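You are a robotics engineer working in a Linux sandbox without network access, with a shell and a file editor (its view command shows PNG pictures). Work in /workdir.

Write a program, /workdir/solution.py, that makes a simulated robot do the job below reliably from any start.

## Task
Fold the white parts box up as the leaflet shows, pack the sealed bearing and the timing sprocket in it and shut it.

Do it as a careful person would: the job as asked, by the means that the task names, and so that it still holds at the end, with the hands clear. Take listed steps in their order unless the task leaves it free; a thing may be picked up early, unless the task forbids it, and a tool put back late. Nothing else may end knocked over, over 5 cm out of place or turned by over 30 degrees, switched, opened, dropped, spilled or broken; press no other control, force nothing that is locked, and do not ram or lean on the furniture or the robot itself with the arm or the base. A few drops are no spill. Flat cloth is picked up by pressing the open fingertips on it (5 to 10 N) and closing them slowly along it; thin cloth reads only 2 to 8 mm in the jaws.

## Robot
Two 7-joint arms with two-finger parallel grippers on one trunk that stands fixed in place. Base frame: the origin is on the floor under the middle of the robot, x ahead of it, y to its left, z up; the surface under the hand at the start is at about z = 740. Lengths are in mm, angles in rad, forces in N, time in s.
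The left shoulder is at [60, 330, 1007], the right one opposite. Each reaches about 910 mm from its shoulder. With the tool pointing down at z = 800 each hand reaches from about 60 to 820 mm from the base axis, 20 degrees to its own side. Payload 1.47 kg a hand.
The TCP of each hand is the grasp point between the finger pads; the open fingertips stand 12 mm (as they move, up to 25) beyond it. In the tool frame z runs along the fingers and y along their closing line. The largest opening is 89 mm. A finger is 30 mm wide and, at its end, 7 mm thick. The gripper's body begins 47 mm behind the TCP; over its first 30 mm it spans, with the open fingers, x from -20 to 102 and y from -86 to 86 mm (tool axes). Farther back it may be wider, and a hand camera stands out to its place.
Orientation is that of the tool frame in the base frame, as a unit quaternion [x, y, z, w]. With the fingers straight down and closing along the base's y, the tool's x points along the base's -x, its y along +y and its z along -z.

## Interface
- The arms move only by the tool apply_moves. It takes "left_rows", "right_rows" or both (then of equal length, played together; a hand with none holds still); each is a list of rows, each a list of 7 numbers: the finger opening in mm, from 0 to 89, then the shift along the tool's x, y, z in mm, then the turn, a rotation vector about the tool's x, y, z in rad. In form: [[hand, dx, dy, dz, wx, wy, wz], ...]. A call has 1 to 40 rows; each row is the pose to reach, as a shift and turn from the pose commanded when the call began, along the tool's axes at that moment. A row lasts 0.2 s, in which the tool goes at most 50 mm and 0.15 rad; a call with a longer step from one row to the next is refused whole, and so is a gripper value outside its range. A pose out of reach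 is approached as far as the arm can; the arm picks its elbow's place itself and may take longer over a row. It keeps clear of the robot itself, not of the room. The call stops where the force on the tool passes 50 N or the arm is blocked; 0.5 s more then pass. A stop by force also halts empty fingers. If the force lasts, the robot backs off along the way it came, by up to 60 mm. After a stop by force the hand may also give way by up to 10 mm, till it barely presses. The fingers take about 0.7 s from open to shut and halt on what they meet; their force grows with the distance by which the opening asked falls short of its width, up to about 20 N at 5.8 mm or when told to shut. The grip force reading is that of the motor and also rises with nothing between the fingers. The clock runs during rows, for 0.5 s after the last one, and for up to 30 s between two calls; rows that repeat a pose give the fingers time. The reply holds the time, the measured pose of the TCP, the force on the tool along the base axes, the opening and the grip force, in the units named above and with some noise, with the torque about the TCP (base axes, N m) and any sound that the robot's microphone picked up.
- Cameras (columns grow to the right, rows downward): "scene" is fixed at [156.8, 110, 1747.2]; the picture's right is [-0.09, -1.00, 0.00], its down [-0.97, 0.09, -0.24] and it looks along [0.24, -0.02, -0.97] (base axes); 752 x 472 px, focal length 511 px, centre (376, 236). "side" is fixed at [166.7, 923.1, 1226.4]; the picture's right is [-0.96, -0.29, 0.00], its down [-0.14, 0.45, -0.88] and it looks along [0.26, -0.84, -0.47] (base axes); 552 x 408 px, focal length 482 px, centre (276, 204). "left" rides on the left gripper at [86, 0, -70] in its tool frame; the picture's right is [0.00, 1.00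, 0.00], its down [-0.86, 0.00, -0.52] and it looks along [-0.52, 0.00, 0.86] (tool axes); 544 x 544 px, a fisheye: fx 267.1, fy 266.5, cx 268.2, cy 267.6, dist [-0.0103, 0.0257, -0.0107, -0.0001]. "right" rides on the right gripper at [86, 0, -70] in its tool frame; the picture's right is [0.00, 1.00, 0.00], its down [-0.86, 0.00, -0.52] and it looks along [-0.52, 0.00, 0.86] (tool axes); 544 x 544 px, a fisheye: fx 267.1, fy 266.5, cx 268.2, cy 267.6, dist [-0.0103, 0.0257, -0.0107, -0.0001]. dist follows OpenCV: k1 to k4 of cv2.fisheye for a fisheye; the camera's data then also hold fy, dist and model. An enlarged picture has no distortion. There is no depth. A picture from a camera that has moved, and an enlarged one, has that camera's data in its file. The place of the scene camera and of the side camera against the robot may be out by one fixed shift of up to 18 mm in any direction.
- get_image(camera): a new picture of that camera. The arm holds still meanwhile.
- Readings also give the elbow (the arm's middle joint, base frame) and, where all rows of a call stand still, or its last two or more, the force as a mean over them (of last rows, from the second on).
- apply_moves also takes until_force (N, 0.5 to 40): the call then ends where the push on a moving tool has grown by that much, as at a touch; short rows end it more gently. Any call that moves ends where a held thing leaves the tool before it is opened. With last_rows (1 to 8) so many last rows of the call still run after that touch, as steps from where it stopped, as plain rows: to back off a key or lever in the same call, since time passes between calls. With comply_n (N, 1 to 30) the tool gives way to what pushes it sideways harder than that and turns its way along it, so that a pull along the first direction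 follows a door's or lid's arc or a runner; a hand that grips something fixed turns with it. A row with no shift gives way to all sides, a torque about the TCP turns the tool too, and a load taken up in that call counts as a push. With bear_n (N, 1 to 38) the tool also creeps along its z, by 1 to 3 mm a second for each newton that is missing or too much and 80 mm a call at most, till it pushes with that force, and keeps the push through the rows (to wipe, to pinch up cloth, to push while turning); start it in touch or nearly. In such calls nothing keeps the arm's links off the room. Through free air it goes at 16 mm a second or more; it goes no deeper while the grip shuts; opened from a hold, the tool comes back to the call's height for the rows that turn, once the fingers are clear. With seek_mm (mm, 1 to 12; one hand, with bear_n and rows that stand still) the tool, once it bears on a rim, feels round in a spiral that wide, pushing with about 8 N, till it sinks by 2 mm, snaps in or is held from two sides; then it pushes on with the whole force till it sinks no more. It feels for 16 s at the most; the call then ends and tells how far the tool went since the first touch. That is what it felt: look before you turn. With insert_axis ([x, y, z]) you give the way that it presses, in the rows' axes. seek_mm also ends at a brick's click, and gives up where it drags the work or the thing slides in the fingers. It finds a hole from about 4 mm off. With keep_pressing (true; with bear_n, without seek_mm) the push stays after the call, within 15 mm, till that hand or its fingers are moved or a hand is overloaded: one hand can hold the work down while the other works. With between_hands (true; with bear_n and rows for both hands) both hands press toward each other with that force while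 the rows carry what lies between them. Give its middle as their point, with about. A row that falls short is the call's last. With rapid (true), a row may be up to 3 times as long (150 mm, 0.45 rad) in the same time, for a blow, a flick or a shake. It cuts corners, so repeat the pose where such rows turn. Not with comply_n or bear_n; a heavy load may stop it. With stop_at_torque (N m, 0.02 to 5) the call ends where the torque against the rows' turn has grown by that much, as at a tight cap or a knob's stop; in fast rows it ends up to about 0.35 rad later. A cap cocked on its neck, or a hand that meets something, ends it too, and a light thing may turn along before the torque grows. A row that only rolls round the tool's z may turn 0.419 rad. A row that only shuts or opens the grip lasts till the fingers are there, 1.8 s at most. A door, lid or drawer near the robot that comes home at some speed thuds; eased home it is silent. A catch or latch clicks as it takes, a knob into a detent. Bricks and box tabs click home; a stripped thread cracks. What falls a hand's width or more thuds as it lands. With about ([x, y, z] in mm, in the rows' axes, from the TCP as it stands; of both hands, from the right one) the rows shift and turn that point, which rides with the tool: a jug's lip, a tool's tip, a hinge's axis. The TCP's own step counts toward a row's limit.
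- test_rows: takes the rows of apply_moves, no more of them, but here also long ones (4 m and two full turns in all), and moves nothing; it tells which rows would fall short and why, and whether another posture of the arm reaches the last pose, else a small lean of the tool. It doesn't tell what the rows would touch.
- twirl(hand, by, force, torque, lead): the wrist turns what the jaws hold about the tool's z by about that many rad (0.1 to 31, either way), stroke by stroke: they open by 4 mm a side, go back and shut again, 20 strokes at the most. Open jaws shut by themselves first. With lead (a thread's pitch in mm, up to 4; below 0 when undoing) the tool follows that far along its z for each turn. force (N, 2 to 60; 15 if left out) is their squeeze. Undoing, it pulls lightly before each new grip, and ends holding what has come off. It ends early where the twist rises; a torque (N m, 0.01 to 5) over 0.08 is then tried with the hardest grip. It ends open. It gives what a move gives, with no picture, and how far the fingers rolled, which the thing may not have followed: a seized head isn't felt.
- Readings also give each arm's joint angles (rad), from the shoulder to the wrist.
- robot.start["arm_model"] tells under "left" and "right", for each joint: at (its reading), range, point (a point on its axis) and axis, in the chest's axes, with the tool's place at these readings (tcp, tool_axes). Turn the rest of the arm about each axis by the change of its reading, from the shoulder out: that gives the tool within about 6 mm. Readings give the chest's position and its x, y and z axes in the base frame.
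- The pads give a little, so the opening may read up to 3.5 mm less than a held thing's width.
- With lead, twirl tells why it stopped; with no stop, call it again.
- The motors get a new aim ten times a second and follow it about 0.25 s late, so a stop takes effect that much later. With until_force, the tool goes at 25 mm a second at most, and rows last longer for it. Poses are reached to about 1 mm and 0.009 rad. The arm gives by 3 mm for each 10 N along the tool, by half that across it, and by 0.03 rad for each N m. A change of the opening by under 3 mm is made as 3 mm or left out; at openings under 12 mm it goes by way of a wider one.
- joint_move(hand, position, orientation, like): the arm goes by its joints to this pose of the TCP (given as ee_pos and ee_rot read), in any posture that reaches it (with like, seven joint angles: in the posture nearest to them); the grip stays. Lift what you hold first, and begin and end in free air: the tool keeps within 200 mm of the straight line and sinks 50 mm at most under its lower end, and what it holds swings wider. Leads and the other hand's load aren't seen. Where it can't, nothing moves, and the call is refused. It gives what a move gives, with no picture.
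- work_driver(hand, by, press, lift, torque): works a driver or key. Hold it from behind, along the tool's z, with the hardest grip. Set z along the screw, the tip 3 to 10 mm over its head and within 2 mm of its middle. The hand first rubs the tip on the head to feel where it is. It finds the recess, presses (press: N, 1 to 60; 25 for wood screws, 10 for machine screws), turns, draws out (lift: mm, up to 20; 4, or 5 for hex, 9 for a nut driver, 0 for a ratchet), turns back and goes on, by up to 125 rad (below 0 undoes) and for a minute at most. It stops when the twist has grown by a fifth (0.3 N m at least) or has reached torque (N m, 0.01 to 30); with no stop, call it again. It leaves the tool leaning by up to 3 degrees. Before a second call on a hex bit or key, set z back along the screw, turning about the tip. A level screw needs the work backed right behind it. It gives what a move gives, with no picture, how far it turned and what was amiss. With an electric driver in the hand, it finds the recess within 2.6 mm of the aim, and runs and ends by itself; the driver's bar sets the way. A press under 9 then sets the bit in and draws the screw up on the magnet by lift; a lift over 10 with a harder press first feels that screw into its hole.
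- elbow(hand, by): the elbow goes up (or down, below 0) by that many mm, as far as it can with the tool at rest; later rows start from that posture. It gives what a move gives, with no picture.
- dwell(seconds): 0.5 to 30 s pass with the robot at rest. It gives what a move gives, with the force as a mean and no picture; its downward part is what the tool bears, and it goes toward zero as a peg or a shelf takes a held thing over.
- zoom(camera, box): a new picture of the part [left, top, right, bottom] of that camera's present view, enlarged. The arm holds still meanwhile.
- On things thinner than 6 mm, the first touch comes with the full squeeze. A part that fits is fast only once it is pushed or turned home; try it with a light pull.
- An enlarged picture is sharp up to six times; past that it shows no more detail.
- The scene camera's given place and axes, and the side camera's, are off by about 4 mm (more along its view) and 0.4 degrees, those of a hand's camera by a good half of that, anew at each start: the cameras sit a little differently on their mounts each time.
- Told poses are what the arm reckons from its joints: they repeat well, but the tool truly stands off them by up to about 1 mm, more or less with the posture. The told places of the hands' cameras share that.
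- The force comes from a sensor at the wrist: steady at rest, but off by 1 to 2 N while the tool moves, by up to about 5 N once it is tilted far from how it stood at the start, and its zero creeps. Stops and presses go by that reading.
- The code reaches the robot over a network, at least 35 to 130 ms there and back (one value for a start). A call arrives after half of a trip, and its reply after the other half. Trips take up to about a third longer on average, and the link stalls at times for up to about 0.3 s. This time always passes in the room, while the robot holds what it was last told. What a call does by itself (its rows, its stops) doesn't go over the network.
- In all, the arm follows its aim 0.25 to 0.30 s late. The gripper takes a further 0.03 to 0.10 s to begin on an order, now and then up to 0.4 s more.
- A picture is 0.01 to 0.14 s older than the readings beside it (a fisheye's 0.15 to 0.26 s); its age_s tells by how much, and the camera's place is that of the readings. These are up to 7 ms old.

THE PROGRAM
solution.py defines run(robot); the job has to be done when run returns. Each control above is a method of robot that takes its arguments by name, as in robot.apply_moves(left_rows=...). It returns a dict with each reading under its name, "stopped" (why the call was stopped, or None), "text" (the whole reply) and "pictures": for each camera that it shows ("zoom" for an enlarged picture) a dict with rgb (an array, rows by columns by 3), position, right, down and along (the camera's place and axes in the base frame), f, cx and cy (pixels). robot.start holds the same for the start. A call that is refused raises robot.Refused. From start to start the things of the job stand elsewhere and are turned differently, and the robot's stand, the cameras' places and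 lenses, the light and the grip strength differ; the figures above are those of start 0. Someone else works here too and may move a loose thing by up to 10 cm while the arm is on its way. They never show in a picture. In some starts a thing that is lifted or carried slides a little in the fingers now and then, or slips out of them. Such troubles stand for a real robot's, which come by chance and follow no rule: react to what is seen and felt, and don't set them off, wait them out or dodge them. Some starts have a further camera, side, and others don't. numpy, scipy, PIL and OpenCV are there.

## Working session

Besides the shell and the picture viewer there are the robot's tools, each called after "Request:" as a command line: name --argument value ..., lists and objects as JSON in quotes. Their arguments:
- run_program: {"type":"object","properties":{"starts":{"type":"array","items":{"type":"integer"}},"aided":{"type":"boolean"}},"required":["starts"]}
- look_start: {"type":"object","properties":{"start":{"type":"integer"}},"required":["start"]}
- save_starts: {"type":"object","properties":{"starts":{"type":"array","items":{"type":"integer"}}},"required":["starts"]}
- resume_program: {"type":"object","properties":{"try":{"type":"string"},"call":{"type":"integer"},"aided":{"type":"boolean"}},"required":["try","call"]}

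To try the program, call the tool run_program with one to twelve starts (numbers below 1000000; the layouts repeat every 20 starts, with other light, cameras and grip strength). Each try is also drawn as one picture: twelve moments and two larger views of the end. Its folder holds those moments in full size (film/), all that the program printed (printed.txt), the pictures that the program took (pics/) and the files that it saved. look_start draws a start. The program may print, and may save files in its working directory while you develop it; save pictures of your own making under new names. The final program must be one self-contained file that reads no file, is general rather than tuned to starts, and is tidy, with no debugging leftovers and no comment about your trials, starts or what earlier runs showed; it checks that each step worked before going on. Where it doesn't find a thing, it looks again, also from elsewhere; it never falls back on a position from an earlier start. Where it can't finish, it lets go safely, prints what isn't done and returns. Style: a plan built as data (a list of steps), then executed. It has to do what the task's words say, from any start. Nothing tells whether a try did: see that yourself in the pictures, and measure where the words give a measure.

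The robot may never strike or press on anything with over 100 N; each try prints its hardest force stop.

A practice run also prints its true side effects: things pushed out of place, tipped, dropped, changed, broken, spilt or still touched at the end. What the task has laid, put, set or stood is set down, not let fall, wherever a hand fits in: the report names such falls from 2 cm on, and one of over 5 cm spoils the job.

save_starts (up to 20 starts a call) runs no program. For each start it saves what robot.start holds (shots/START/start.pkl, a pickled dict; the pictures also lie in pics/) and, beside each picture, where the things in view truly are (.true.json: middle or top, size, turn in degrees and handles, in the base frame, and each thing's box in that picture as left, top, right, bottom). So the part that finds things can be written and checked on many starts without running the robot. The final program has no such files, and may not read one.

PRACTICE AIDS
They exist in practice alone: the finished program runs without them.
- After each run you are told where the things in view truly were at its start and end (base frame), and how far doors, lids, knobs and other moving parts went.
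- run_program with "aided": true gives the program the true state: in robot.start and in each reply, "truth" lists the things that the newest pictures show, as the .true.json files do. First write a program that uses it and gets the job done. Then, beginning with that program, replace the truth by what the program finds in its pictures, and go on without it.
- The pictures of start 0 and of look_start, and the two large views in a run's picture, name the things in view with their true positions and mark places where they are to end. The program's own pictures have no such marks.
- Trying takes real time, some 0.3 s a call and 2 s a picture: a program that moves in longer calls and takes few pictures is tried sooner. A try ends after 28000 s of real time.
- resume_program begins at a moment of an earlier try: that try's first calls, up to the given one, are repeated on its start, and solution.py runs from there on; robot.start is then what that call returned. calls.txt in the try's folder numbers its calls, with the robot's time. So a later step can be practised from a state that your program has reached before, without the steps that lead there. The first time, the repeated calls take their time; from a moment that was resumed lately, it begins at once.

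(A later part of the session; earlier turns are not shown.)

Request:
run_program --starts '[14,8,2,13,5]' --aided true

```text
start 14: the program ran to its end; ended at 519 s after 322 calls; force stops 0; side effects: none; picture: runs/052_start14/film.png
truly, at the start (base frame, mm): white parts box middle [386.0, 69.0, 741.0], turned 8.0 degrees; sealed bearing middle [290.0, -230.0, 749.0], turned -171.0 degrees; white parts box inside top [386.0, 71.0, 743.0], turned 8.0 degrees; timing sprocket middle [499.0, -281.0, 750.0], turned 106.0 degrees; leaflet middle [644.0, 175.0, 873.0], turned -91.0 degrees; white parts box right side middle [497.0, 85.0, 741.0], turned to 0.0 degrees (shut 90.0, open 0.0); white parts box right back ear middle [481.0, 201.0, 741.0], turned to 0.0 degrees (shut 90.0, open 0.0); white parts box back wall middle [370.0, 186.0, 741.0], turned to -0.0 degrees (shut 90.0, open 0.0); white parts box right front ear middle [513.0, -31.0, 741.0], turned to -0.0 degrees (shut 90.0, open 0.0); white parts box front wall middle [402.0, -47.0, 741.0], turned to -0.0 degrees (shut 90.0, open 0.0); white parts box left side middle [275.0, 54.0, 741.0], turned to 0.0 degrees (shut 90.0, open 0.0); white parts box wall top middle [406.0, -75.0, 741.0], turned to -0.0 degrees (shut 90.0, open 0.0); white parts box left back ear middle [259.0, 170.0, 741.0], turned to 0.0 degrees (shut 90.0, open 0.0); white parts box right lid wing middle [455.0, 314.0, 741.0], turned to 0.0 degrees (shut 90.0, open 0.0); white parts box lid middle [354.0, 297.0, 741.0], turned to 0.0 degrees (shut 90.0, open 0.0); white parts box inner wall middle [410.0, -103.0, 741.0], turned to 0.0 degrees (shut 90.0, open 0.0)
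truly, at the end (base frame, mm): white parts box middle [362.0, 14.0, 742.0], turned 5.0 degrees; sealed bearing middle [296.0, -284.0, 749.0], turned -171.0 degrees; white parts box inside top [362.0, 16.0, 743.0], turned 5.0 degrees; timing sprocket middle [499.0, -281.0, 750.0], turned 106.0 degrees; white parts box wall top middle [374.0, -131.0, 742.0], turned to 0.1 degrees (shut 90.0, open 0.0); white parts box front wall middle [372.0, -102.0, 742.0], turned to 0.0 degrees (shut 90.0, open 0.0); white parts box lid flap middle [335.0, 350.0, 742.0], turned to 0.0 degrees (shut 90.0, open 0.0); white parts box inner wall middle [376.0, -160.0, 742.0], turned to -0.0 degrees (shut 90.0, open 0.0); white parts box lid middle [343.0, 243.0, 741.0], turned to 0.0 degrees (shut 90.0, open 0.0); white parts box left front ear middle [260.0, -112.0, 742.0], turned to -0.0 degrees (shut 90.0, open 0.0); white parts box right lid wing middle [445.0, 255.0, 742.0], turned to 0.0 degrees (shut 90.0, open 0.0); white parts box left lid wing middle [241.0, 238.0, 742.0], turned to 0.0 degrees (shut 90.0, open 0.0); white parts box right front ear middle [483.0, -93.0, 742.0], turned to 0.0 degrees (shut 90.0, open 0.0); white parts box left side middle [250.0, 5.0, 742.0], turned to 1.3 degrees (shut 90.0, open 0.0); white parts box back wall middle [353.0, 131.0, 741.0], turned to -0.0 degrees (shut 90.0, open 0.0); white parts box right side middle [474.0, 24.0, 742.0], turned to 0.0 degrees (shut 90.0, open 0.0)
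truly, parts that move: white parts box right side turns from 90 (shut) to 0 (open) degrees: 0 at the start, 0 to 0 on the way, 0 at the end; white parts box right back ear turns from 90 (shut) to 0 (open) degrees: 0 at the start, 0 to 0 on the way, 0 at the end; white parts box back wall turns from 90 (shut) to 0 (open) degrees: -0 at the start, -0 to -0 on the way, -0 at the end; white parts box right front ear turns from 90 (shut) to 0 (open) degrees: -0 at the start, -0 to -0 on the way, 0 at the end; white parts box front wall turns from 90 (shut) to 0 (open) degrees: -0 at the start, -0 to -0 on the way, 0 at the end; white parts box left side turns from 90 (shut) to 0 (open) degrees: 0 at the start, 0 to 1.5 on the way, 1.3 at the end; white parts box wall top turns from 90 (shut) to 0 (open) degrees: -0 at the start, -0 to 0.1 on the way, 0.1 at the end; white parts box left back ear turns from 90 (shut) to 0 (open) degrees: 0 at the start, 0 to 0 on the way, -0 at the end
TROUBLE fold the near side : the card's edge slid off the finger
TROUBLE fold the near side : the card's edge slid off the finger
TROUBLE fold the near side : the card's edge slid off the finger
TROUBLE fold the near side : the card's edge slid off the finger
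Could not fold the near side: it did not hold after 4 attempts.
Not done: fold the near side; fold the far side; fold the near front ear; fold the far front ear; fold the near back ear; fold the far back ear; raise the front wall; roll the inner wall down till its tabs click; fold the near wing; fold the far wing; fold the flap; raise the back wall and the lid; pack the bearing; pack the sprocket; shut the lid

start 8: the program ran to its end; ended at 989 s after 603 calls; force stops 0; side effects: none; picture: runs/052_start8/film.png
truly, at the start (base frame, mm): white parts box middle [466.0, 94.0, 741.0], turned 30.0 degrees; sealed bearing middle [449.0, -127.0, 749.0], turned -120.0 degrees; white parts box inside top [466.0, 96.0, 743.0], turned 30.0 degrees; timing sprocket middle [681.0, -139.0, 750.0], turned 62.0 degrees; white parts box right side middle [563.0, 151.0, 741.0], turned to -0.0 degrees (shut 90.0, open 0.0); white parts box right back ear middle [504.0, 252.0, 741.0], turned to 0.0 degrees (shut 90.0, open 0.0); leaflet middle [807.0, 268.0, 873.0], turned -81.0 degrees; white parts box left front ear middle [429.0, -64.0, 741.0], turned to -0.0 degrees (shut 90.0, open 0.0); white parts box right front ear middle [622.0, 50.0, 741.0], turned to -0.0 degrees (shut 90.0, open 0.0); white parts box back wall middle [407.0, 196.0, 741.0], turned to -0.0 degrees (shut 90.0, open 0.0); white parts box inner wall middle [555.0, -56.0, 741.0], turned to -0.0 degrees (shut 90.0, open 0.0); white parts box right lid wing middle [437.0, 347.0, 741.0], turned to 0.0 degrees (shut 90.0, open 0.0); white parts box wall top middle [540.0, -32.0, 741.0], turned to -0.0 degrees (shut 90.0, open 0.0); white parts box front wall middle [526.0,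 -7.0, 741.0], turned to -0.0 degrees (shut 90.0, open 0.0); white parts box lid middle [350.0, 292.0, 741.0], turned to 0.0 degrees (shut 90.0, open 0.0); white parts box left side middle [370.0, 38.0, 741.0], turned to 0.0 degrees (shut 90.0, open 0.0)
truly, at the end (base frame, mm): white parts box middle [469.0, 5.0, 742.0], turned -3.0 degrees; sealed bearing middle [409.0, -268.0, 749.0], turned -120.0 degrees; white parts box inside top [469.0, 6.0, 743.0], turned -3.0 degrees; timing sprocket middle [681.0, -139.0, 750.0], turned 62.0 degrees; white parts box wall top middle [464.0, -84.0, 793.0], turned to 81.0 degrees (shut 90.0, open 0.0); white parts box left front ear middle [406.0, -80.0, 768.0], turned to 89.6 degrees (shut 90.0, open 0.0); white parts box front wall middle [464.0, -87.0, 767.0], turned to 89.5 degrees (shut 90.0, open 0.0); white parts box inner wall middle [464.0, -80.0, 768.0], turned to 98.1 degrees (shut 90.0, open 0.0); white parts box right front ear middle [522.0, -87.0, 768.0], turned to 89.6 degrees (shut 90.0, open 0.0); white parts box left lid wing middle [381.0, 243.0, 742.0], turned to 0.0 degrees (shut 90.0, open 0.0); white parts box left side middle [382.0, 10.0, 767.0], turned to 88.8 degrees (shut 90.0, open 0.0); white parts box lid flap middle [488.0, 341.0, 742.0], turned to 0.0 degrees (shut 90.0, open 0.0); white parts box lid middle [482.0, 234.0, 741.0], turned to 0.0 degrees (shut 90.0, open 0.0); white parts box right side middle [556.0, 0.0, 767.0], turned to 88.7 degrees (shut 90.0, open 0.0); white parts box left back ear middle [416.0, 97.0, 768.0], turned to 89.0 degrees (shut 90.0, open 0.0); white parts box right lid wing middle [584.0, 231.0, 742.0], turned to 0.1 degrees (shut 90.0, open 0.0)
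truly, parts that move: white parts box right side turns from 90 (shut) to 0 (open) degrees: -0 at the start, -0 to 143.2 on the way, 88.7 at the end; white parts box right back ear turns from 90 (shut) to 0 (open) degrees: 0 at the start, -19.6 to 172 on the way, 89.2 at the end; white parts box left front ear turns from 90 (shut) to 0 (open) degrees: -0 at the start, -25.7 to 170.9 on the way, 89.6 at the end; white parts box right front ear turns from 90 (shut) to 0 (open) degrees: -0 at the start, -19.6 to 170.4 on the way, 89.6 at the end; white parts box back wall turns from 90 (shut) to 0 (open) degrees: -0 at the start, -0.1 to 3.4 on the way, -0 at the end; white parts box inner wall turns from 90 (shut) to 0 (open) degrees: -0 at the start, -0 to 108.7 on the way, 98.1 at the end; white parts box right lid wing turns from 90 (shut) to 0 (open) degrees: 0 at the start, 0 to 0.1 on the way, 0.1 at the end; white parts box wall top turns from 90 (shut) to 0 (open) degrees: -0 at the start, -0 to 97.4 on the way, 81 at the end
TROUBLE roll the inner wall down till its tabs click : a move was cut short (out of reach)
TROUBLE fold the near wing : the card's edge slid off the finger
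TROUBLE fold the near wing : the card's edge slid off the finger
TROUBLE fold the near wing : the card's edge slid off the finger
TROUBLE fold the near wing : the card's edge slid off the finger
Could not fold the near wing: it did not hold after 4 attempts.
Not done: fold the near wing; fold the far wing; fold the flap; raise the back wall and the lid; pack the bearing; pack the sprocket; shut the lid

start 2: the program ran to its end; ended at 1034 s after 625 calls; force stops 0; side effects: none; picture: runs/052_start2/film.png
truly, at the start (base frame, mm): white parts box middle [522.0, -58.0, 741.0], turned 9.0 degrees; sealed bearing middle [656.0, -306.0, 749.0], turned 4.0 degrees; white parts box inside top [522.0, -56.0, 743.0], turned 9.0 degrees; timing sprocket middle [668.0, -232.0, 750.0], turned -91.0 degrees; white parts box back wall middle [503.0, 58.0, 741.0], turned to -0.0 degrees (shut 90.0, open 0.0); white parts box lid middle [485.0, 169.0, 741.0], turned to 0.0 degrees (shut 90.0, open 0.0); white parts box right back ear middle [614.0, 76.0, 741.0], turned to 0.0 degrees (shut 90.0, open 0.0); white parts box right lid wing middle [585.0, 188.0, 741.0], turned to 0.0 degrees (shut 90.0, open 0.0); white parts box left back ear middle [393.0, 40.0, 741.0], turned to 0.0 degrees (shut 90.0, open 0.0); white parts box left lid wing middle [384.0, 156.0, 741.0], turned to 0.0 degrees (shut 90.0, open 0.0); white parts box right side middle [633.0, -40.0, 741.0], turned to 0.0 degrees (shut 90.0, open 0.0); white parts box left side middle [411.0, -76.0, 741.0], turned to 0.0 degrees (shut 90.0, open 0.0); white parts box lid flap middle [468.0, 275.0, 741.0], turned to 0.0 degrees (shut 90.0, open 0.0); white parts box front wall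 middle [541.0, -173.0, 741.0], turned to -0.0 degrees (shut 90.0, open 0.0); white parts box left front ear middle [430.0, -192.0, 741.0], turned to -0.0 degrees (shut 90.0, open 0.0); white parts box right front ear middle [651.0, -156.0, 741.0], turned to -0.0 degrees (shut 90.0, open 0.0)
truly, at the end (base frame, mm): white parts box middle [500.0, -2.0, 742.0], turned 0.0 degrees; sealed bearing middle [656.0, -306.0, 749.0], turned 4.0 degrees; white parts box inside top [500.0, 0.0, 743.0], turned 0.0 degrees; timing sprocket middle [556.0, -326.0, 750.0], turned -91.0 degrees; white parts box wall top middle [499.0, -90.0, 793.0], turned to 89.3 degrees (shut 90.0, open 0.0); white parts box left front ear middle [442.0, -90.0, 767.0], turned to 89.6 degrees (shut 90.0, open 0.0); white parts box front wall middle [499.0, -94.0, 767.0], turned to 89.4 degrees (shut 90.0, open 0.0); white parts box inner wall middle [499.0, -87.0, 767.0], turned to 89.9 degrees (shut 90.0, open 0.0); white parts box left side middle [413.0, -1.0, 767.0], turned to 89.2 degrees (shut 90.0, open 0.0); white parts box right front ear middle [557.0, -91.0, 767.0], turned to 89.6 degrees (shut 90.0, open 0.0); white parts box lid flap middle [502.0, 335.0, 742.0], turned to 0.0 degrees (shut 90.0, open 0.0); white parts box left lid wing middle [400.0, 231.0, 742.0], turned to 0.4 degrees (shut 90.0, open 0.0); white parts box lid middle [502.0, 227.0, 741.0], turned to 0.0 degrees (shut 90.0, open 0.0); white parts box right side middle [587.0, -3.0, 767.0], turned to 89.2 degrees (shut 90.0, open 0.0); white parts box left back ear middle [442.0, 87.0, 767.0], turned to 90.1 degrees (shut 90.0, open 0.0); white parts box right lid wing middle [604.0, 230.0, 742.0], turned to 0.2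 degrees (shut 90.0, open 0.0)
truly, parts that move: white parts box back wall turns from 90 (shut) to 0 (open) degrees: -0 at the start, -0.1 to 1.9 on the way, -0 at the end; white parts box lid turns from 90 (shut) to 0 (open) degrees: 0 at the start, 0 to 0.1 on the way, 0 at the end; white parts box right back ear turns from 90 (shut) to 0 (open) degrees: 0 at the start, -21.1 to 170.3 on the way, 88.9 at the end; white parts box right lid wing turns from 90 (shut) to 0 (open) degrees: 0 at the start, 0 to 0.2 on the way, 0.2 at the end; white parts box left back ear turns from 90 (shut) to 0 (open) degrees: 0 at the start, -27.1 to 172 on the way, 90.1 at the end; white parts box left lid wing turns from 90 (shut) to 0 (open) degrees: 0 at the start, 0 to 2.1 on the way, 0.4 at the end; white parts box right side turns from 90 (shut) to 0 (open) degrees: 0 at the start, 0 to 143.8 on the way, 89.2 at the end; white parts box left side turns from 90 (shut) to 0 (open) degrees: 0 at the start, 0 to 145.9 on the way, 89.2 at the end
TROUBLE roll the inner wall down till its tabs click : a move was cut short (out of reach)
TROUBLE fold the near wing : the card's edge slid off the finger
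TROUBLE fold the near wing : the card's edge slid off the finger
TROUBLE fold the near wing : the card's edge slid off the finger
TROUBLE fold the near wing : the card's edge slid off the finger
Could not fold the near wing: it did not hold after 4 attempts.
Not done: fold the near wing; fold the far wing; fold the flap; raise the back wall and the lid; pack the bearing; pack the sprocket; shut the lid

start 13: the program ran to its end; ended at 793 s after 530 calls; force stops 0; side effects: none; picture: runs/052_start13/film.png
truly, at the start (base frame, mm): white parts box middle [535.0, 61.0, 741.0], turned -21.0 degrees; sealed bearing middle [541.0, -216.0, 749.0], turned -160.0 degrees; white parts box inside top [536.0, 63.0, 743.0], turned -21.0 degrees; timing sprocket middle [730.0, -181.0, 750.0], turned -112.0 degrees; white parts box left back ear middle [471.0, 210.0, 741.0], turned to 0.0 degrees (shut 90.0, open 0.0); white parts box left side middle [430.0, 101.0, 741.0], turned to 0.0 degrees (shut 90.0, open 0.0); white parts box back wall middle [576.0, 171.0, 741.0], turned to -0.0 degrees (shut 90.0, open 0.0); white parts box left lid wing middle [522.0, 315.0, 741.0], turned to 0.0 degrees (shut 90.0, open 0.0); white parts box inner wall middle [473.0, -102.0, 741.0], turned to 0.0 degrees (shut 90.0, open 0.0); white parts box left front ear middle [389.0, -9.0, 741.0], turned to -0.0 degrees (shut 90.0, open 0.0); white parts box wall top middle [483.0, -76.0, 741.0], turned to -0.0 degrees (shut 90.0, open 0.0); white parts box front wall middle [494.0, -49.0, 741.0], turned to -0.0 degrees (shut 90.0, open 0.0); white parts box lid middle [616.0, 276.0, 741.0], turned to 0.0 degrees (shut 90.0, open 0.0); white parts box right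 front ear middle [598.0, -88.0, 741.0], turned to -0.0 degrees (shut 90.0, open 0.0); white parts box right back ear middle [681.0, 131.0, 741.0], turned to 0.0 degrees (shut 90.0, open 0.0); white parts box right side middle [640.0, 22.0, 741.0], turned to 0.0 degrees (shut 90.0, open 0.0)
truly, at the end (base frame, mm): white parts box middle [507.0, 10.0, 742.0], turned 0.0 degrees; sealed bearing middle [584.0, -267.0, 749.0], turned -159.0 degrees; white parts box inside top [507.0, 11.0, 743.0], turned 0.0 degrees; timing sprocket middle [730.0, -181.0, 750.0], turned -112.0 degrees; white parts box wall top middle [507.0, -79.0, 793.0], turned to 83.5 degrees (shut 90.0, open 0.0); white parts box left front ear middle [450.0, -79.0, 768.0], turned to 89.6 degrees (shut 90.0, open 0.0); white parts box front wall middle [507.0, -82.0, 767.0], turned to 89.5 degrees (shut 90.0, open 0.0); white parts box inner wall middle [507.0, -75.0, 768.0], turned to 95.6 degrees (shut 90.0, open 0.0); white parts box left lid wing middle [405.0, 242.0, 742.0], turned to 0.0 degrees (shut 90.0, open 0.0); white parts box lid flap middle [507.0, 346.0, 742.0], turned to 0.0 degrees (shut 90.0, open 0.0); white parts box left side middle [420.0, 10.0, 767.0], turned to 89.0 degrees (shut 90.0, open 0.0); white parts box right front ear middle [565.0, -79.0, 768.0], turned to 89.6 degrees (shut 90.0, open 0.0); white parts box lid middle [507.0, 239.0, 741.0], turned to -0.0 degrees (shut 90.0, open 0.0); white parts box right side middle [594.0, 10.0, 767.0], turned to 89.0 degrees (shut 90.0, open 0.0); white parts box left back ear middle [449.0, 98.0, 768.0], turned to 88.9 degrees (shut 90.0, open 0.0); white parts box right lid wing middle [609.0, 243.0, 742.0], turned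 to 0.0 degrees (shut 90.0, open 0.0)
truly, parts that move: white parts box left back ear turns from 90 (shut) to 0 (open) degrees: 0 at the start, -24.4 to 169.5 on the way, 88.9 at the end; white parts box left side turns from 90 (shut) to 0 (open) degrees: 0 at the start, 0 to 144.9 on the way, 89 at the end; white parts box back wall turns from 90 (shut) to 0 (open) degrees: -0 at the start, -0.1 to 0.3 on the way, 0 at the end; white parts box left lid wing turns from 90 (shut) to 0 (open) degrees: 0 at the start, 0 to 0 on the way, 0 at the end; white parts box inner wall turns from 90 (shut) to 0 (open) degrees: 0 at the start, 0 to 109.1 on the way, 95.6 at the end; white parts box left front ear turns from 90 (shut) to 0 (open) degrees: -0 at the start, -24.4 to 171.6 on the way, 89.6 at the end; white parts box wall top turns from 90 (shut) to 0 (open) degrees: -0 at the start, -0 to 97.2 on the way, 83.5 at the end; white parts box front wall turns from 90 (shut) to 0 (open) degrees: -0 at the start, -0 to 90.7 on the way, 89.5 at the end
TROUBLE roll the inner wall down till its tabs click : a move was cut short (out of reach)
TROUBLE roll the inner wall down till its tabs click : a move was cut short (out of reach)
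TROUBLE roll the inner wall down till its tabs click : a move was cut short (out of reach)
TROUBLE roll the inner wall down till its tabs click : a move was cut short (out of reach)
Could not roll the inner wall down till its tabs click: it did not hold after 4 attempts.
Not done: roll the inner wall down till its tabs click; fold the near wing; fold the far wing; fold the flap; raise the back wall and the lid; pack the bearing; pack the sprocket; shut the lid

start 5: the program ran to its end; ended at 1042 s after 636 calls; force stops 0; side effects: none; picture: runs/052_start5/film.png
truly, at the start (base frame, mm): white parts box middle [463.0, 173.0, 741.0], turned -4.0 degrees; sealed bearing middle [432.0, -228.0, 749.0], turned -127.0 degrees; white parts box inside top [464.0, 175.0, 743.0], turned -4.0 degrees; timing sprocket middle [561.0, -124.0, 750.0], turned -180.0 degrees; white parts box inner wall middle [451.0, -1.0, 741.0], turned to 0.0 degrees (shut 90.0, open 0.0); white parts box wall top middle [453.0, 27.0, 741.0], turned to -0.0 degrees (shut 90.0, open 0.0); white parts box back wall middle [472.0, 290.0, 741.0], turned to -0.0 degrees (shut 90.0, open 0.0); white parts box front wall middle [455.0, 56.0, 741.0], turned to -0.0 degrees (shut 90.0, open 0.0); white parts box left back ear middle [360.0, 298.0, 741.0], turned to 0.0 degrees (shut 90.0, open 0.0); white parts box left side middle [352.0, 181.0, 741.0], turned to 0.0 degrees (shut 90.0, open 0.0); white parts box right front ear middle [567.0, 48.0, 741.0], turned to -0.0 degrees (shut 90.0, open 0.0); white parts box left front ear middle [343.0, 64.0, 741.0], turned to -0.0 degrees (shut 90.0, open 0.0); white parts box right back ear middle [584.0, 281.0, 741.0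], turned to 0.0 degrees (shut 90.0, open 0.0); white parts box right side middle [575.0, 165.0, 741.0], turned to 0.0 degrees (shut 90.0, open 0.0); white parts box lid middle [480.0, 402.0, 741.0], turned to 0.0 degrees (shut 90.0, open 0.0); white parts box left lid wing middle [379.0, 412.0, 741.0], turned to 0.0 degrees (shut 90.0, open 0.0)
truly, at the end (base frame, mm): white parts box middle [438.0, 5.0, 742.0], turned -5.0 degrees; sealed bearing middle [385.0, -276.0, 749.0], turned -126.0 degrees; white parts box inside top [438.0, 6.0, 743.0], turned -5.0 degrees; timing sprocket middle [639.0, -169.0, 750.0], turned -180.0 degrees; white parts box wall top middle [431.0, -83.0, 793.0], turned to 80.3 degrees (shut 90.0, open 0.0); white parts box left front ear middle [373.0, -79.0, 768.0], turned to 89.6 degrees (shut 90.0, open 0.0); white parts box front wall middle [431.0, -87.0, 767.0], turned to 89.5 degrees (shut 90.0, open 0.0); white parts box inner wall middle [431.0, -80.0, 769.0], turned to 98.8 degrees (shut 90.0, open 0.0); white parts box right front ear middle [489.0, -88.0, 768.0], turned to 89.6 degrees (shut 90.0, open 0.0); white parts box left lid wing middle [355.0, 245.0, 742.0], turned to 0.0 degrees (shut 90.0, open 0.0); white parts box left side middle [351.0, 12.0, 767.0], turned to 88.7 degrees (shut 90.0, open 0.0); white parts box lid flap middle [465.0, 340.0, 742.0], turned to 0.0 degrees (shut 90.0, open 0.0); white parts box lid middle [456.0, 233.0, 741.0], turned to 0.0 degrees (shut 90.0, open 0.0); white parts box right side middle [525.0, -2.0, 767.0], turned to 88.7 degrees (shut 90.0, open 0.0); white parts box left back ear middle [387.0, 98.0, 768.0], turned to 89.2 degrees (shut 90.0, open 0.0); white parts box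 right lid wing middle [558.0, 229.0, 742.0], turned to 0.1 degrees (shut 90.0, open 0.0)
truly, parts that move: white parts box inner wall turns from 90 (shut) to 0 (open) degrees: 0 at the start, 0 to 109 on the way, 98.8 at the end; white parts box wall top turns from 90 (shut) to 0 (open) degrees: -0 at the start, -0.1 to 98.1 on the way, 80.3 at the end; white parts box back wall turns from 90 (shut) to 0 (open) degrees: -0 at the start, -0.1 to 3.1 on the way, -0 at the end; white parts box front wall turns from 90 (shut) to 0 (open) degrees: -0 at the start, -0 to 90.7 on the way, 89.5 at the end; white parts box left back ear turns from 90 (shut) to 0 (open) degrees: 0 at the start, -25.9 to 171 on the way, 89.2 at the end; white parts box left side turns from 90 (shut) to 0 (open) degrees: 0 at the start, 0 to 145.5 on the way, 88.7 at the end; white parts box right front ear turns from 90 (shut) to 0 (open) degrees: -0 at the start, -22.4 to 171.5 on the way, 89.6 at the end; white parts box left front ear turns from 90 (shut) to 0 (open) degrees: -0 at the start, -26 to 170.9 on the way, 89.6 at the end
TROUBLE roll the inner wall down till its tabs click : a move was cut short (out of reach)
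TROUBLE fold the near wing : the card's edge slid off the finger
TROUBLE fold the near wing : the card's edge slid off the finger
TROUBLE fold the near wing : the card's edge slid off the finger
TROUBLE fold the near wing : the card's edge slid off the finger
Could not fold the near wing: it did not hold after 4 attempts.
Not done: fold the near wing; fold the far wing; fold the flap; raise the back wall and the lid; pack the bearing; pack the sprocket; shut the lid
```

```bash
cd /workdir/runs; for s in 14 2 13 5; do echo "#### $s"; grep -E 'TROUBLE|FAIL|MSG|prise|END' 052_start$s/log.txt | cut -c1-200 | head -24; done
```

```text
#### 14
   prise 4.0 0.0 [34.4 41.3] [-0.2  0.1]
   prise 4.1 -2.5 [33.6 38.5] [0.1 0. ]
   prise 4.1 -1.0 [33.1 40.3] [-0.4  0. ]
TROUBLE fold the near side : the card's edge slid off the finger
   prise 3.6 0.0 [33.8 40.4] [ 0.1 -0.3]
   prise 3.8 -2.5 [34. 38.] [0.2 0. ]
   prise 3.7 -1.0 [32.2 39.8] [ 0.1 -0.3]
TROUBLE fold the near side : the card's edge slid off the finger
   prise 4.2 0.0 [34.5 40.5] [-0.1 -0.1]
   prise 4.1 -2.5 [33.6 37.9] [-0.4 -0.3]
   prise 4.4 -1.0 [32.3 40.5] [-0.4 -0.2]
TROUBLE fold the near side : the card's edge slid off the finger
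   prise 5.2 0.0 [35.7 41.7] [-0.2 -0.1]
   prise 5.4 -2.5 [34.7 37.6] [-0.4 -0.3]
   prise 5.3 -1.0 [34.1 40. ] [-0.3  0.1]
TROUBLE fold the near side : the card's edge slid off the finger
END t= 519.0
#### 2
   prise -2.2 0.0 [30.4 40.4] [ 4.5 -1.7]
   prise -3.3 0.4 [31.  37.3] [7.3 1.3]
   prise -2.4 0.5 [74.  72.5] [3.9 1.3]
  FAIL right [ -0.8 -87.7  17.7] [ 506.   -90.1  757.7 -179.2    0.1    0.2   40. ] [-0.2 -0.4  0.2] [ 1.   0.5 -0.5  2.1  0.4  0.7  0.2]
TROUBLE roll the inner wall down till its tabs click : a move was cut short (out of reach)
  FAIL right [ -0.1 -86.5  74.6] [ 506.7  -88.9  814.6 -179.1   -0.     0.2   62. ] [-0.5 -0.4  0.8] [ 1.   0.3 -0.6  2.1  0.3  0.8  0.3]
  MSG heard: click, click
   prise -2.7 0.0 [21.5 38.7] [ 0.1 -0.5]
   prise 1.8 -2.5 [24.5 36.1] [-0.1 -0.6]
   prise -17.4 -1.0 [13.6 44.4] [-0.1 -0.2]
TROUBLE fold the near wing : the card's edge slid off the finger
   prise -9.4 0.0 [21.2 42.6] [ 0.4 -0.6]
   prise 5.6 -2.5 [28.5 36.2] [ 0.4 -0.4]
   prise -13.8 -1.0 [17.2 44.9] [ 0.1 -0.4]
TROUBLE fold the near wing : the card's edge slid off the finger
   prise -9.9 0.0 [21.3 43.2] [0.1 0.2]
   prise 5.2 -2.5 [27.3 37. ] [0.2 0.6]
   prise -15.4 -1.0 [14.9 46.3] [-0.1  0.5]
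TROUBLE fold the near wing : the card's edge slid off the finger
   prise -1.6 0.0 [23.6 38.6] [0.2 0. ]
   prise 5.0 -2.5 [28.4 37. ] [ 0.1 -0.2]
   prise -15.2 -1.0 [15.8 46.2] [ 0.1 -0.1]
TROUBLE fold the near wing : the card's edge slid off the finger
END t= 1033.7
#### 13
   prise -2.2 0.0 [30.5 40.1] [ 5.7 -0.5]
   prise -3.1 -0.6 [31.4 36.3] [7.9 0.6]
   prise -1.7 -0.4 [75.2 71.6] [3.9 1.2]
  MSG stopped in row 5 (right hand): the held thing left the tool; the commanded pose is now the measured one
  FAIL right [ -0.6 -72.4  28.8] [ 503.8  -67.2  768.8 -180.7   -0.3  -32.7   49.3] [ 0.1 -0.5  1.6] [ 0.6  0.4 -0.3  2.2  1.1  0.7 -0.6]
  FAIL right [  2.  -86.5  16.7] [ 506.2  -81.3  756.7 -180.7   -0.3    0.1   40. ] [0.1 0.1 0.2] [ 1.   0.5 -0.5  2.1  0.4  0.7  0.3]
TROUBLE roll the inner wall down till its tabs click : a move was cut short (out of reach)
  FAIL right [  0.3 -87.6  73.5] [ 504.5  -82.4  813.5 -180.7   -0.1    0.1   62. ] [-0.2 -0.2 -0.3] [ 1.1  0.4 -0.6  2.1  0.3  0.8  0.3]
  FAIL right [ -0.4 -88.7  17.9] [ 506.6  -81.   757.9 -180.3    0.2    0.1   40. ] [ 0.   0.4 -0.1] [ 1.   0.5 -0.5  2.1  0.3  0.7  0.3]
TROUBLE roll the inner wall down till its tabs click : a move was cut short (out of reach)
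  FAIL right [ -0.3 -87.7  73.5] [ 506.7  -80.1  813.5 -180.5   -0.     0.    62. ] [ 0.2  0.2 -0.2] [ 1.   0.4 -0.5  2.   0.2  0.8  0.3]
  FAIL right [ -0.3 -88.8  18.6] [ 507.   -80.4  758.6 -180.2    0.3   -0.    40. ] [0.  0.3 0.1] [ 1.4  0.7 -1.   2.   0.8  0.9 -0. ]
TROUBLE roll the inner wall down till its tabs click : a move was cut short (out of reach)
  FAIL right [ -0.2 -87.4  75. ] [ 507.1  -79.1  815.  -180.1    0.1   -0.1   62. ] [0.  0.4 0.4] [ 1.5  0.6 -1.1  2.   0.6  0.9  0.1]
  FAIL right [ -0.8 -88.6  18. ] [ 506.   -79.7  758.  -180.1    0.     0.2   40. ] [ 0.4  0.5 -0.2] [ 1.   0.5 -0.5  2.1  0.3  0.7  0.3]
TROUBLE roll the inner wall down till its tabs click : a move was cut short (out of reach)
  FAIL right [ -0.6 -87.7  73.8] [ 506.1  -78.8  813.8 -180.1   -0.1    0.2   62. ] [ 0.   0.7 -0.4] [ 1.   0.4 -0.5  2.   0.2  0.8  0.3]
END t= 792.7
#### 5
   prise -2.0 0.3 [30.3 40.3] [ 5.3 -0.4]
   prise -3.4 0.4 [30.8 37.6] [6.6 0.2]
   prise -1.8 0.2 [74.9 72.7] [2.6 0.3]
  MSG stopped in row 4 (right hand): the held thing left the tool; the commanded pose is now the measured one
  FAIL right [ -0.4 -75.3  24. ] [ 442.2  -69.1  764.  -180.6   -0.1  -22.7   38.2] [0.1 0.4 1.4] [ 1.   0.3 -0.5  2.4  1.   0.6 -0.4]
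  MSG stopped in row 4 (right hand): the held thing left the tool; the commanded pose is now the measured one
  FAIL right [  1.1 -78.5   6.3] [ 443.7  -72.4  746.3 -180.7   -0.    -7.1   30. ] [0.1 0.4 0.5] [ 1.2  0.4 -0.6  2.3  0.6  0.5  0.1]
  MSG heard: click, click
  FAIL right [  1.4 -86.3  18.3] [ 443.8  -80.2  758.3 -180.5   -0.1   -0.1   40. ] [-0.1 -0.3 -0.2] [ 1.3  0.4 -0.7  2.3  0.4  0.6  0.3]
TROUBLE roll the inner wall down till its tabs click : a move was cut short (out of reach)
  FAIL right [  0.6 -87.3  75.3] [ 443.1  -81.2  815.3 -180.3   -0.2   -0.1   62. ] [-0.3 -0.1  0.3] [ 1.4  0.2 -0.8  2.3  0.2  0.7  0.4]
   prise -2.3 0.2 [21.4 38.2] [-0.2 -0.1]
   prise -3.2 0.3 [19.9 38.8] [-0.2  0.1]
   prise -5.7 0.3 [16.2 40.3] [-0.3  0.1]
TROUBLE fold the near wing : the card's edge slid off the finger
   prise -2.4 0.3 [21.9 37.7] [ 0.3 -0.4]
   prise -4.3 0.4 [19.2 38.3] [ 0.2 -0.3]
   prise -34.5 0.1 [-4.8 45.5] [ 0.2 -0.3]
TROUBLE fold the near wing : the card's edge slid off the finger
   prise -1.6 0.5 [22.3 37.1] [ 0.  -0.5]
   prise -2.5 0.4 [20.7 38.3] [-0.3 -0.7]
   prise -4.8 0.2 [16.9 39.8] [-0.3 -0.5]
TROUBLE fold the near wing : the card's edge slid off the finger
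   prise -3.1 0.4 [20.8 38.6] [ 0.2 -0.6]
```

```bash
cd /workdir/runs; echo '### 14'; sed -n '/== fold the near side/,$p' 052_start14/log.txt | head -16 | cut -c1-160; echo '### 5'; sed -n '/== fold the near side/,/TROUBLE fold the near wing/p' 052_start5/log.txt | sed -E 's/Eb[-+][=?][0-9-]+ //g; s/ b\[.*tilt/ tilt/; s/L \[[^]]*\] F\[[^]]*\] w0 //' | cut -c1-170
```

```text
### 14
== fold the near side t=92 call=69
   confirm 0.92 moved 0.0
   floor -2.7 0.2
   bite [56.3 -0.7] [7.5 0.9]
   bite [56.   0.4] [12.2  1.9]
   prise 4.0 0.0 [34.4 41.3] [-0.2  0.1]
   floor -2.8 0.3
   bite [56.2 -2.7] [9.2 1.5]
   bite [56.1 -2.2] [12.  2.]
   prise 4.1 -2.5 [33.6 38.5] [0.1 0. ]
   floor -3.0 0.0
   bite [55.9 -1.2] [10.4  2.3]
   bite [56.1 -0.7] [13.2  2.7]
   prise 4.1 -1.0 [33.1 40.3] [-0.4  0. ]
TROUBLE fold the near side : the card's edge slid off the finger
   true [361.8   7.8   1.8]  b[ -74.8 -289.6    9. ] s[ 128.2 -292.9   10. ] tilt 0
### 5
== fold the near side t=166 call=119
   confirm 0.87 moved 0.1
   floor 0.3 9.9
   bite [50.8  0.5] [8.4 0.5]
   bite [50.   0.4] [10.3  1.9]
   prise -2.0 0.3 [30.3 40.3] [ 5.3 -0.4]
   over 151 [-32.5  26.4] [ 7.  10.6]
   true [451.4   2.5   0. ] S-=86 Ef-=-12 tilt 0
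== fold the far side t=240 call=159
   confirm 0.87 moved 0.1
   floor 0.4 5.7
   bite [50.1  0.6] [7.  3.3]
   bite [48.6  0.6] [9.2 2.3]
   prise -3.4 0.4 [30.8 37.6] [6.6 0.2]
   over 151 [-30.7  26.3] [ 5.6 10. ]
   true [446.7   3.9  -0.4] S-=86 S+=85 Ef-=-12 Ef+=-9 tilt 0
== fold the near front ear t=310 call=195
   confirm 0.85 moved 0.1
   true [446.7   4.4  -0.4] S-=86 S+=85 Ef-=89 Ef+=-9 tilt 0
== fold the far front ear t=346 call=215
   confirm 0.76 moved 0.1
   true [445.7   4.6  -0.4] S-=86 S+=86 Ef-=89 Ef+=90 tilt 0
== fold the near back ear t=382 call=235
   confirm 0.90 moved 0.1
   true [445.8   4.6  -0.7] S-=87 S+=85 Ef-=89 Ef+=90 tilt 0
== fold the far back ear t=420 call=257
   confirm 0.86 moved 0.2
   true [445.5   4.9  -0.7] S-=86 S+=86 Ef-=89 Ef+=90 tilt 0
== raise the front wall t=457 call=277
   confirm 0.88 moved 0.1
   floor 0.2 8.7
   bite [106.6   0.4] [4.7 2.6]
   bite [106.    0.5] [6.  0.6]
   prise -1.8 0.2 [74.9 72.7] [2.6 0.3]
   over | R [  0.1 -33.4  56.9] F[ 0.2 -0.4  1.9] w0 | S-=87 S+=87 Ef-=98 Ef+=98 F=91 T=76 I=12 [-0.7  1.1] 0
   hook | R [  0.1 -38.6  26.6] F[-0.   1.   4.3] w0 | S-=90 S+=90 Ef-=93 Ef+=93 F=91 T=98 I=34 [-0.7  1.1] 0
   true [443.5   6.1  -0.7] S-=86 S+=86 Ef-=89 Ef+=89 F=51 T=50 I=14 tilt 0
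== roll the inner wall down till its tabs click t=516 call=313
   confirm 0.86 moved 0.1
   roll | R [  -0.6 -145.4   59.4] F[-0.1 -0.2 -0.1] w62 | S-=86 S+=86 Ef-=89 Ef+=89 F=50 T=50 I=14 [0.3 0.1] 0
   roll | R [  -0.2 -121.7   62. ] F[-0.3 -0.4  0.2] w62 | S-=86 S+=86 Ef-=89 Ef+=89 F=56 T=51 I=14 [0.3 0.7] 0
   roll | R [ -0.  -92.7  53.8] F[-0.6 -0.4  0.2] w62 | S-=86 S+=86 Ef-=89 Ef+=89 F=71 T=62 I=15 [0.3 0.7] 0
   roll | R [ -0.  -74.7  37. ] F[ 0.1 -0.7  0.8] w62 | S-=86 S+=86 Ef-=89 Ef+=89 F=81 T=74 I=18 [-0.3  0.7] 0
   roll | R [ -0.  -71.9  28.1] F[0.2 0.1 2.4] w50 | S-=89 S+=89 Ef-=90 Ef+=90 F=85 T=85 I=28 [-0.3  0.7] 0
  MSG stopped in row 4 (right hand): the held thing left the tool; the commanded pose is now the measured one
  FAIL right [ -0.4 -75.3  24. ] [ 442.2  -69.1  764.  -180.6   -0.1  -22.7   38.2] [0.1 0.4 1.4] [ 1.   0.3 -0.5  2.4  1.   0.6 -0.4]
   roll | R [  0.  -75.6  22.9] F[-1.7 -0.1  3.4] w38 | S-=90 S+=90 Ef-=90 Ef+=90 F=88 T=94 I=38 [0.3 0.1] 0
   roll | R [  0.4 -78.8  20. ] F[-1.1 -0.   3.9] w29 | S-=90 S+=90 Ef-=90 Ef+=90 F=88 T=97 I=50 [0.1 0.3] 0
   roll | R [  0.6 -78.7  18.5] F[-1.4 -2.   4.1] w31 | S-=90 S+=90 Ef-=90 Ef+=90 F=88 T=96 I=50 [ 0.1 -0.9] 0
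  MSG stopped in row 4 (right hand): the held thing left the tool; the commanded pose is now the measured one
  FAIL right [  1.1 -78.5   6.3] [ 443.7  -72.4  746.3 -180.7   -0.    -7.1   30. ] [0.1 0.4 0.5] [ 1.2  0.4 -0.6  2.3  0.6  0.5  0.1]
   roll | R [  0.8 -78.3   6.3] F[ 1.4 -0.7  2.7] w30 | S-=90 S+=90 Ef-=90 Ef+=90 F=89 T=97 I=58 [-0.1 -0.5] 0
   roll | R [ -0.1 -82.6   6.3] F[-0.4  1.2  2.5] w26 | S-=90 S+=90 Ef-=90 Ef+=90 F=89 T=95 I=66 [-0.7 -2.5] 0
   roll | R [  0.9 -86.6   7.5] F[-0.9  0.9  3.5] w24 | S-=90 S+=90 Ef-=90 Ef+=90 F=89 T=90 I=72 [ 0.1 -5.5] 0
   roll | R [  0.8 -87.3   7.4] F[ 0.1 -1.5  4.6] w22 | S-=89 S+=89 Ef-=90 Ef+=90 F=89 T=85 I=79 [ 0.1 -5.5] 0
   roll | R [  0.1 -88.6  17.3] F[ 0.6 -2.8 -1.2] w17 | S-=89 S+=89 Ef-=90 Ef+=90 F=89 T=74 I=96 B=3 [-0.3 -4.5] 3
   roll | R [  0.3 -89.7  17.1] F[ 0.  -3.  -1.2] w11 | S-=89 S+=89 Ef-=90 Ef+=90 F=90 T=70 I=108 B=3 [-0.1 -2.9] 3
   roll | R [  0.  -86.2   7.5] F[-3.7 -1.   7.2] w9 | S-=89 S+=89 Ef-=90 Ef+=90 F=90 T=71 I=109 [-1.1  1.9] 0
   roll | R [  0.2 -87.2   5.4] F[-0.3 -0.  -0.1] w14 | S-=89 S+=89 Ef-=90 Ef+=90 F=90 T=77 I=102 [-0.9  1.7] 0
   roll | R [ -0.1 -87.4  18.5] F[-0.4 -0.4 -0.1] w14 | S-=89 S+=89 Ef-=90 Ef+=90 F=90 T=77 I=102 [-0.9  1.7] 0
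   roll | R [ -0.1 -87.4  18.4] F[-0.3 -0.1 -0.2] w10 | S-=89 S+=89 Ef-=90 Ef+=90 F=90 T=79 I=102 [-1.1  1.1] 0
  MSG heard: click, click
   roll | R [  1.3 -86.4  18.2] F[-11.3  -6.9  32.7] w10 | S-=89 S+=89 Ef-=90 Ef+=90 F=90 T=80 I=100 [0.3 1.7] 0
  FAIL right [  1.4 -86.3  18.3] [ 443.8  -80.2  758.3 -180.5   -0.1   -0.1   40. ] [-0.1 -0.3 -0.2] [ 1.3  0.4 -0.7  2.3  0.4  0.6  0.3]
TROUBLE roll the inner wall down till its tabs click : a move was cut short (out of reach)
  FAIL right [  0.6 -87.3  75.3] [ 443.1  -81.2  815.3 -180.3   -0.2   -0.1   62. ] [-0.3 -0.1  0.3] [ 1.4  0.2 -0.8  2.3  0.2  0.7  0.4]
   true [443.7   7.9  -0.4] S-=89 S+=89 Ef-=90 Ef+=90 F=90 T=80 I=99 tilt 0
== fold the near wing t=588 call=378
   confirm 0.85 moved 0.3
   floor 0.2 9.5
   bite [42.4  2.2] [ 6.3 -0.5]
   bite [42.   1.7] [9.1 0.1]
   prise -2.3 0.2 [21.4 38.2] [-0.2 -0.1]
   floor 0.3 9.7
   bite [41.5  2.3] [8.1 0. ]
   bite [41.1  1.7] [9.9 0.2]
   prise -3.2 0.3 [19.9 38.8] [-0.2  0.1]
   floor 0.3 7.8
   bite [40.5  3.6] [ 9.3 -0.3]
   bite [38.6  2.7] [11.5  0. ]
   prise -5.7 0.3 [16.2 40.3] [-0.3  0.1]
TROUBLE fold the near wing : the card's edge slid off the finger
```

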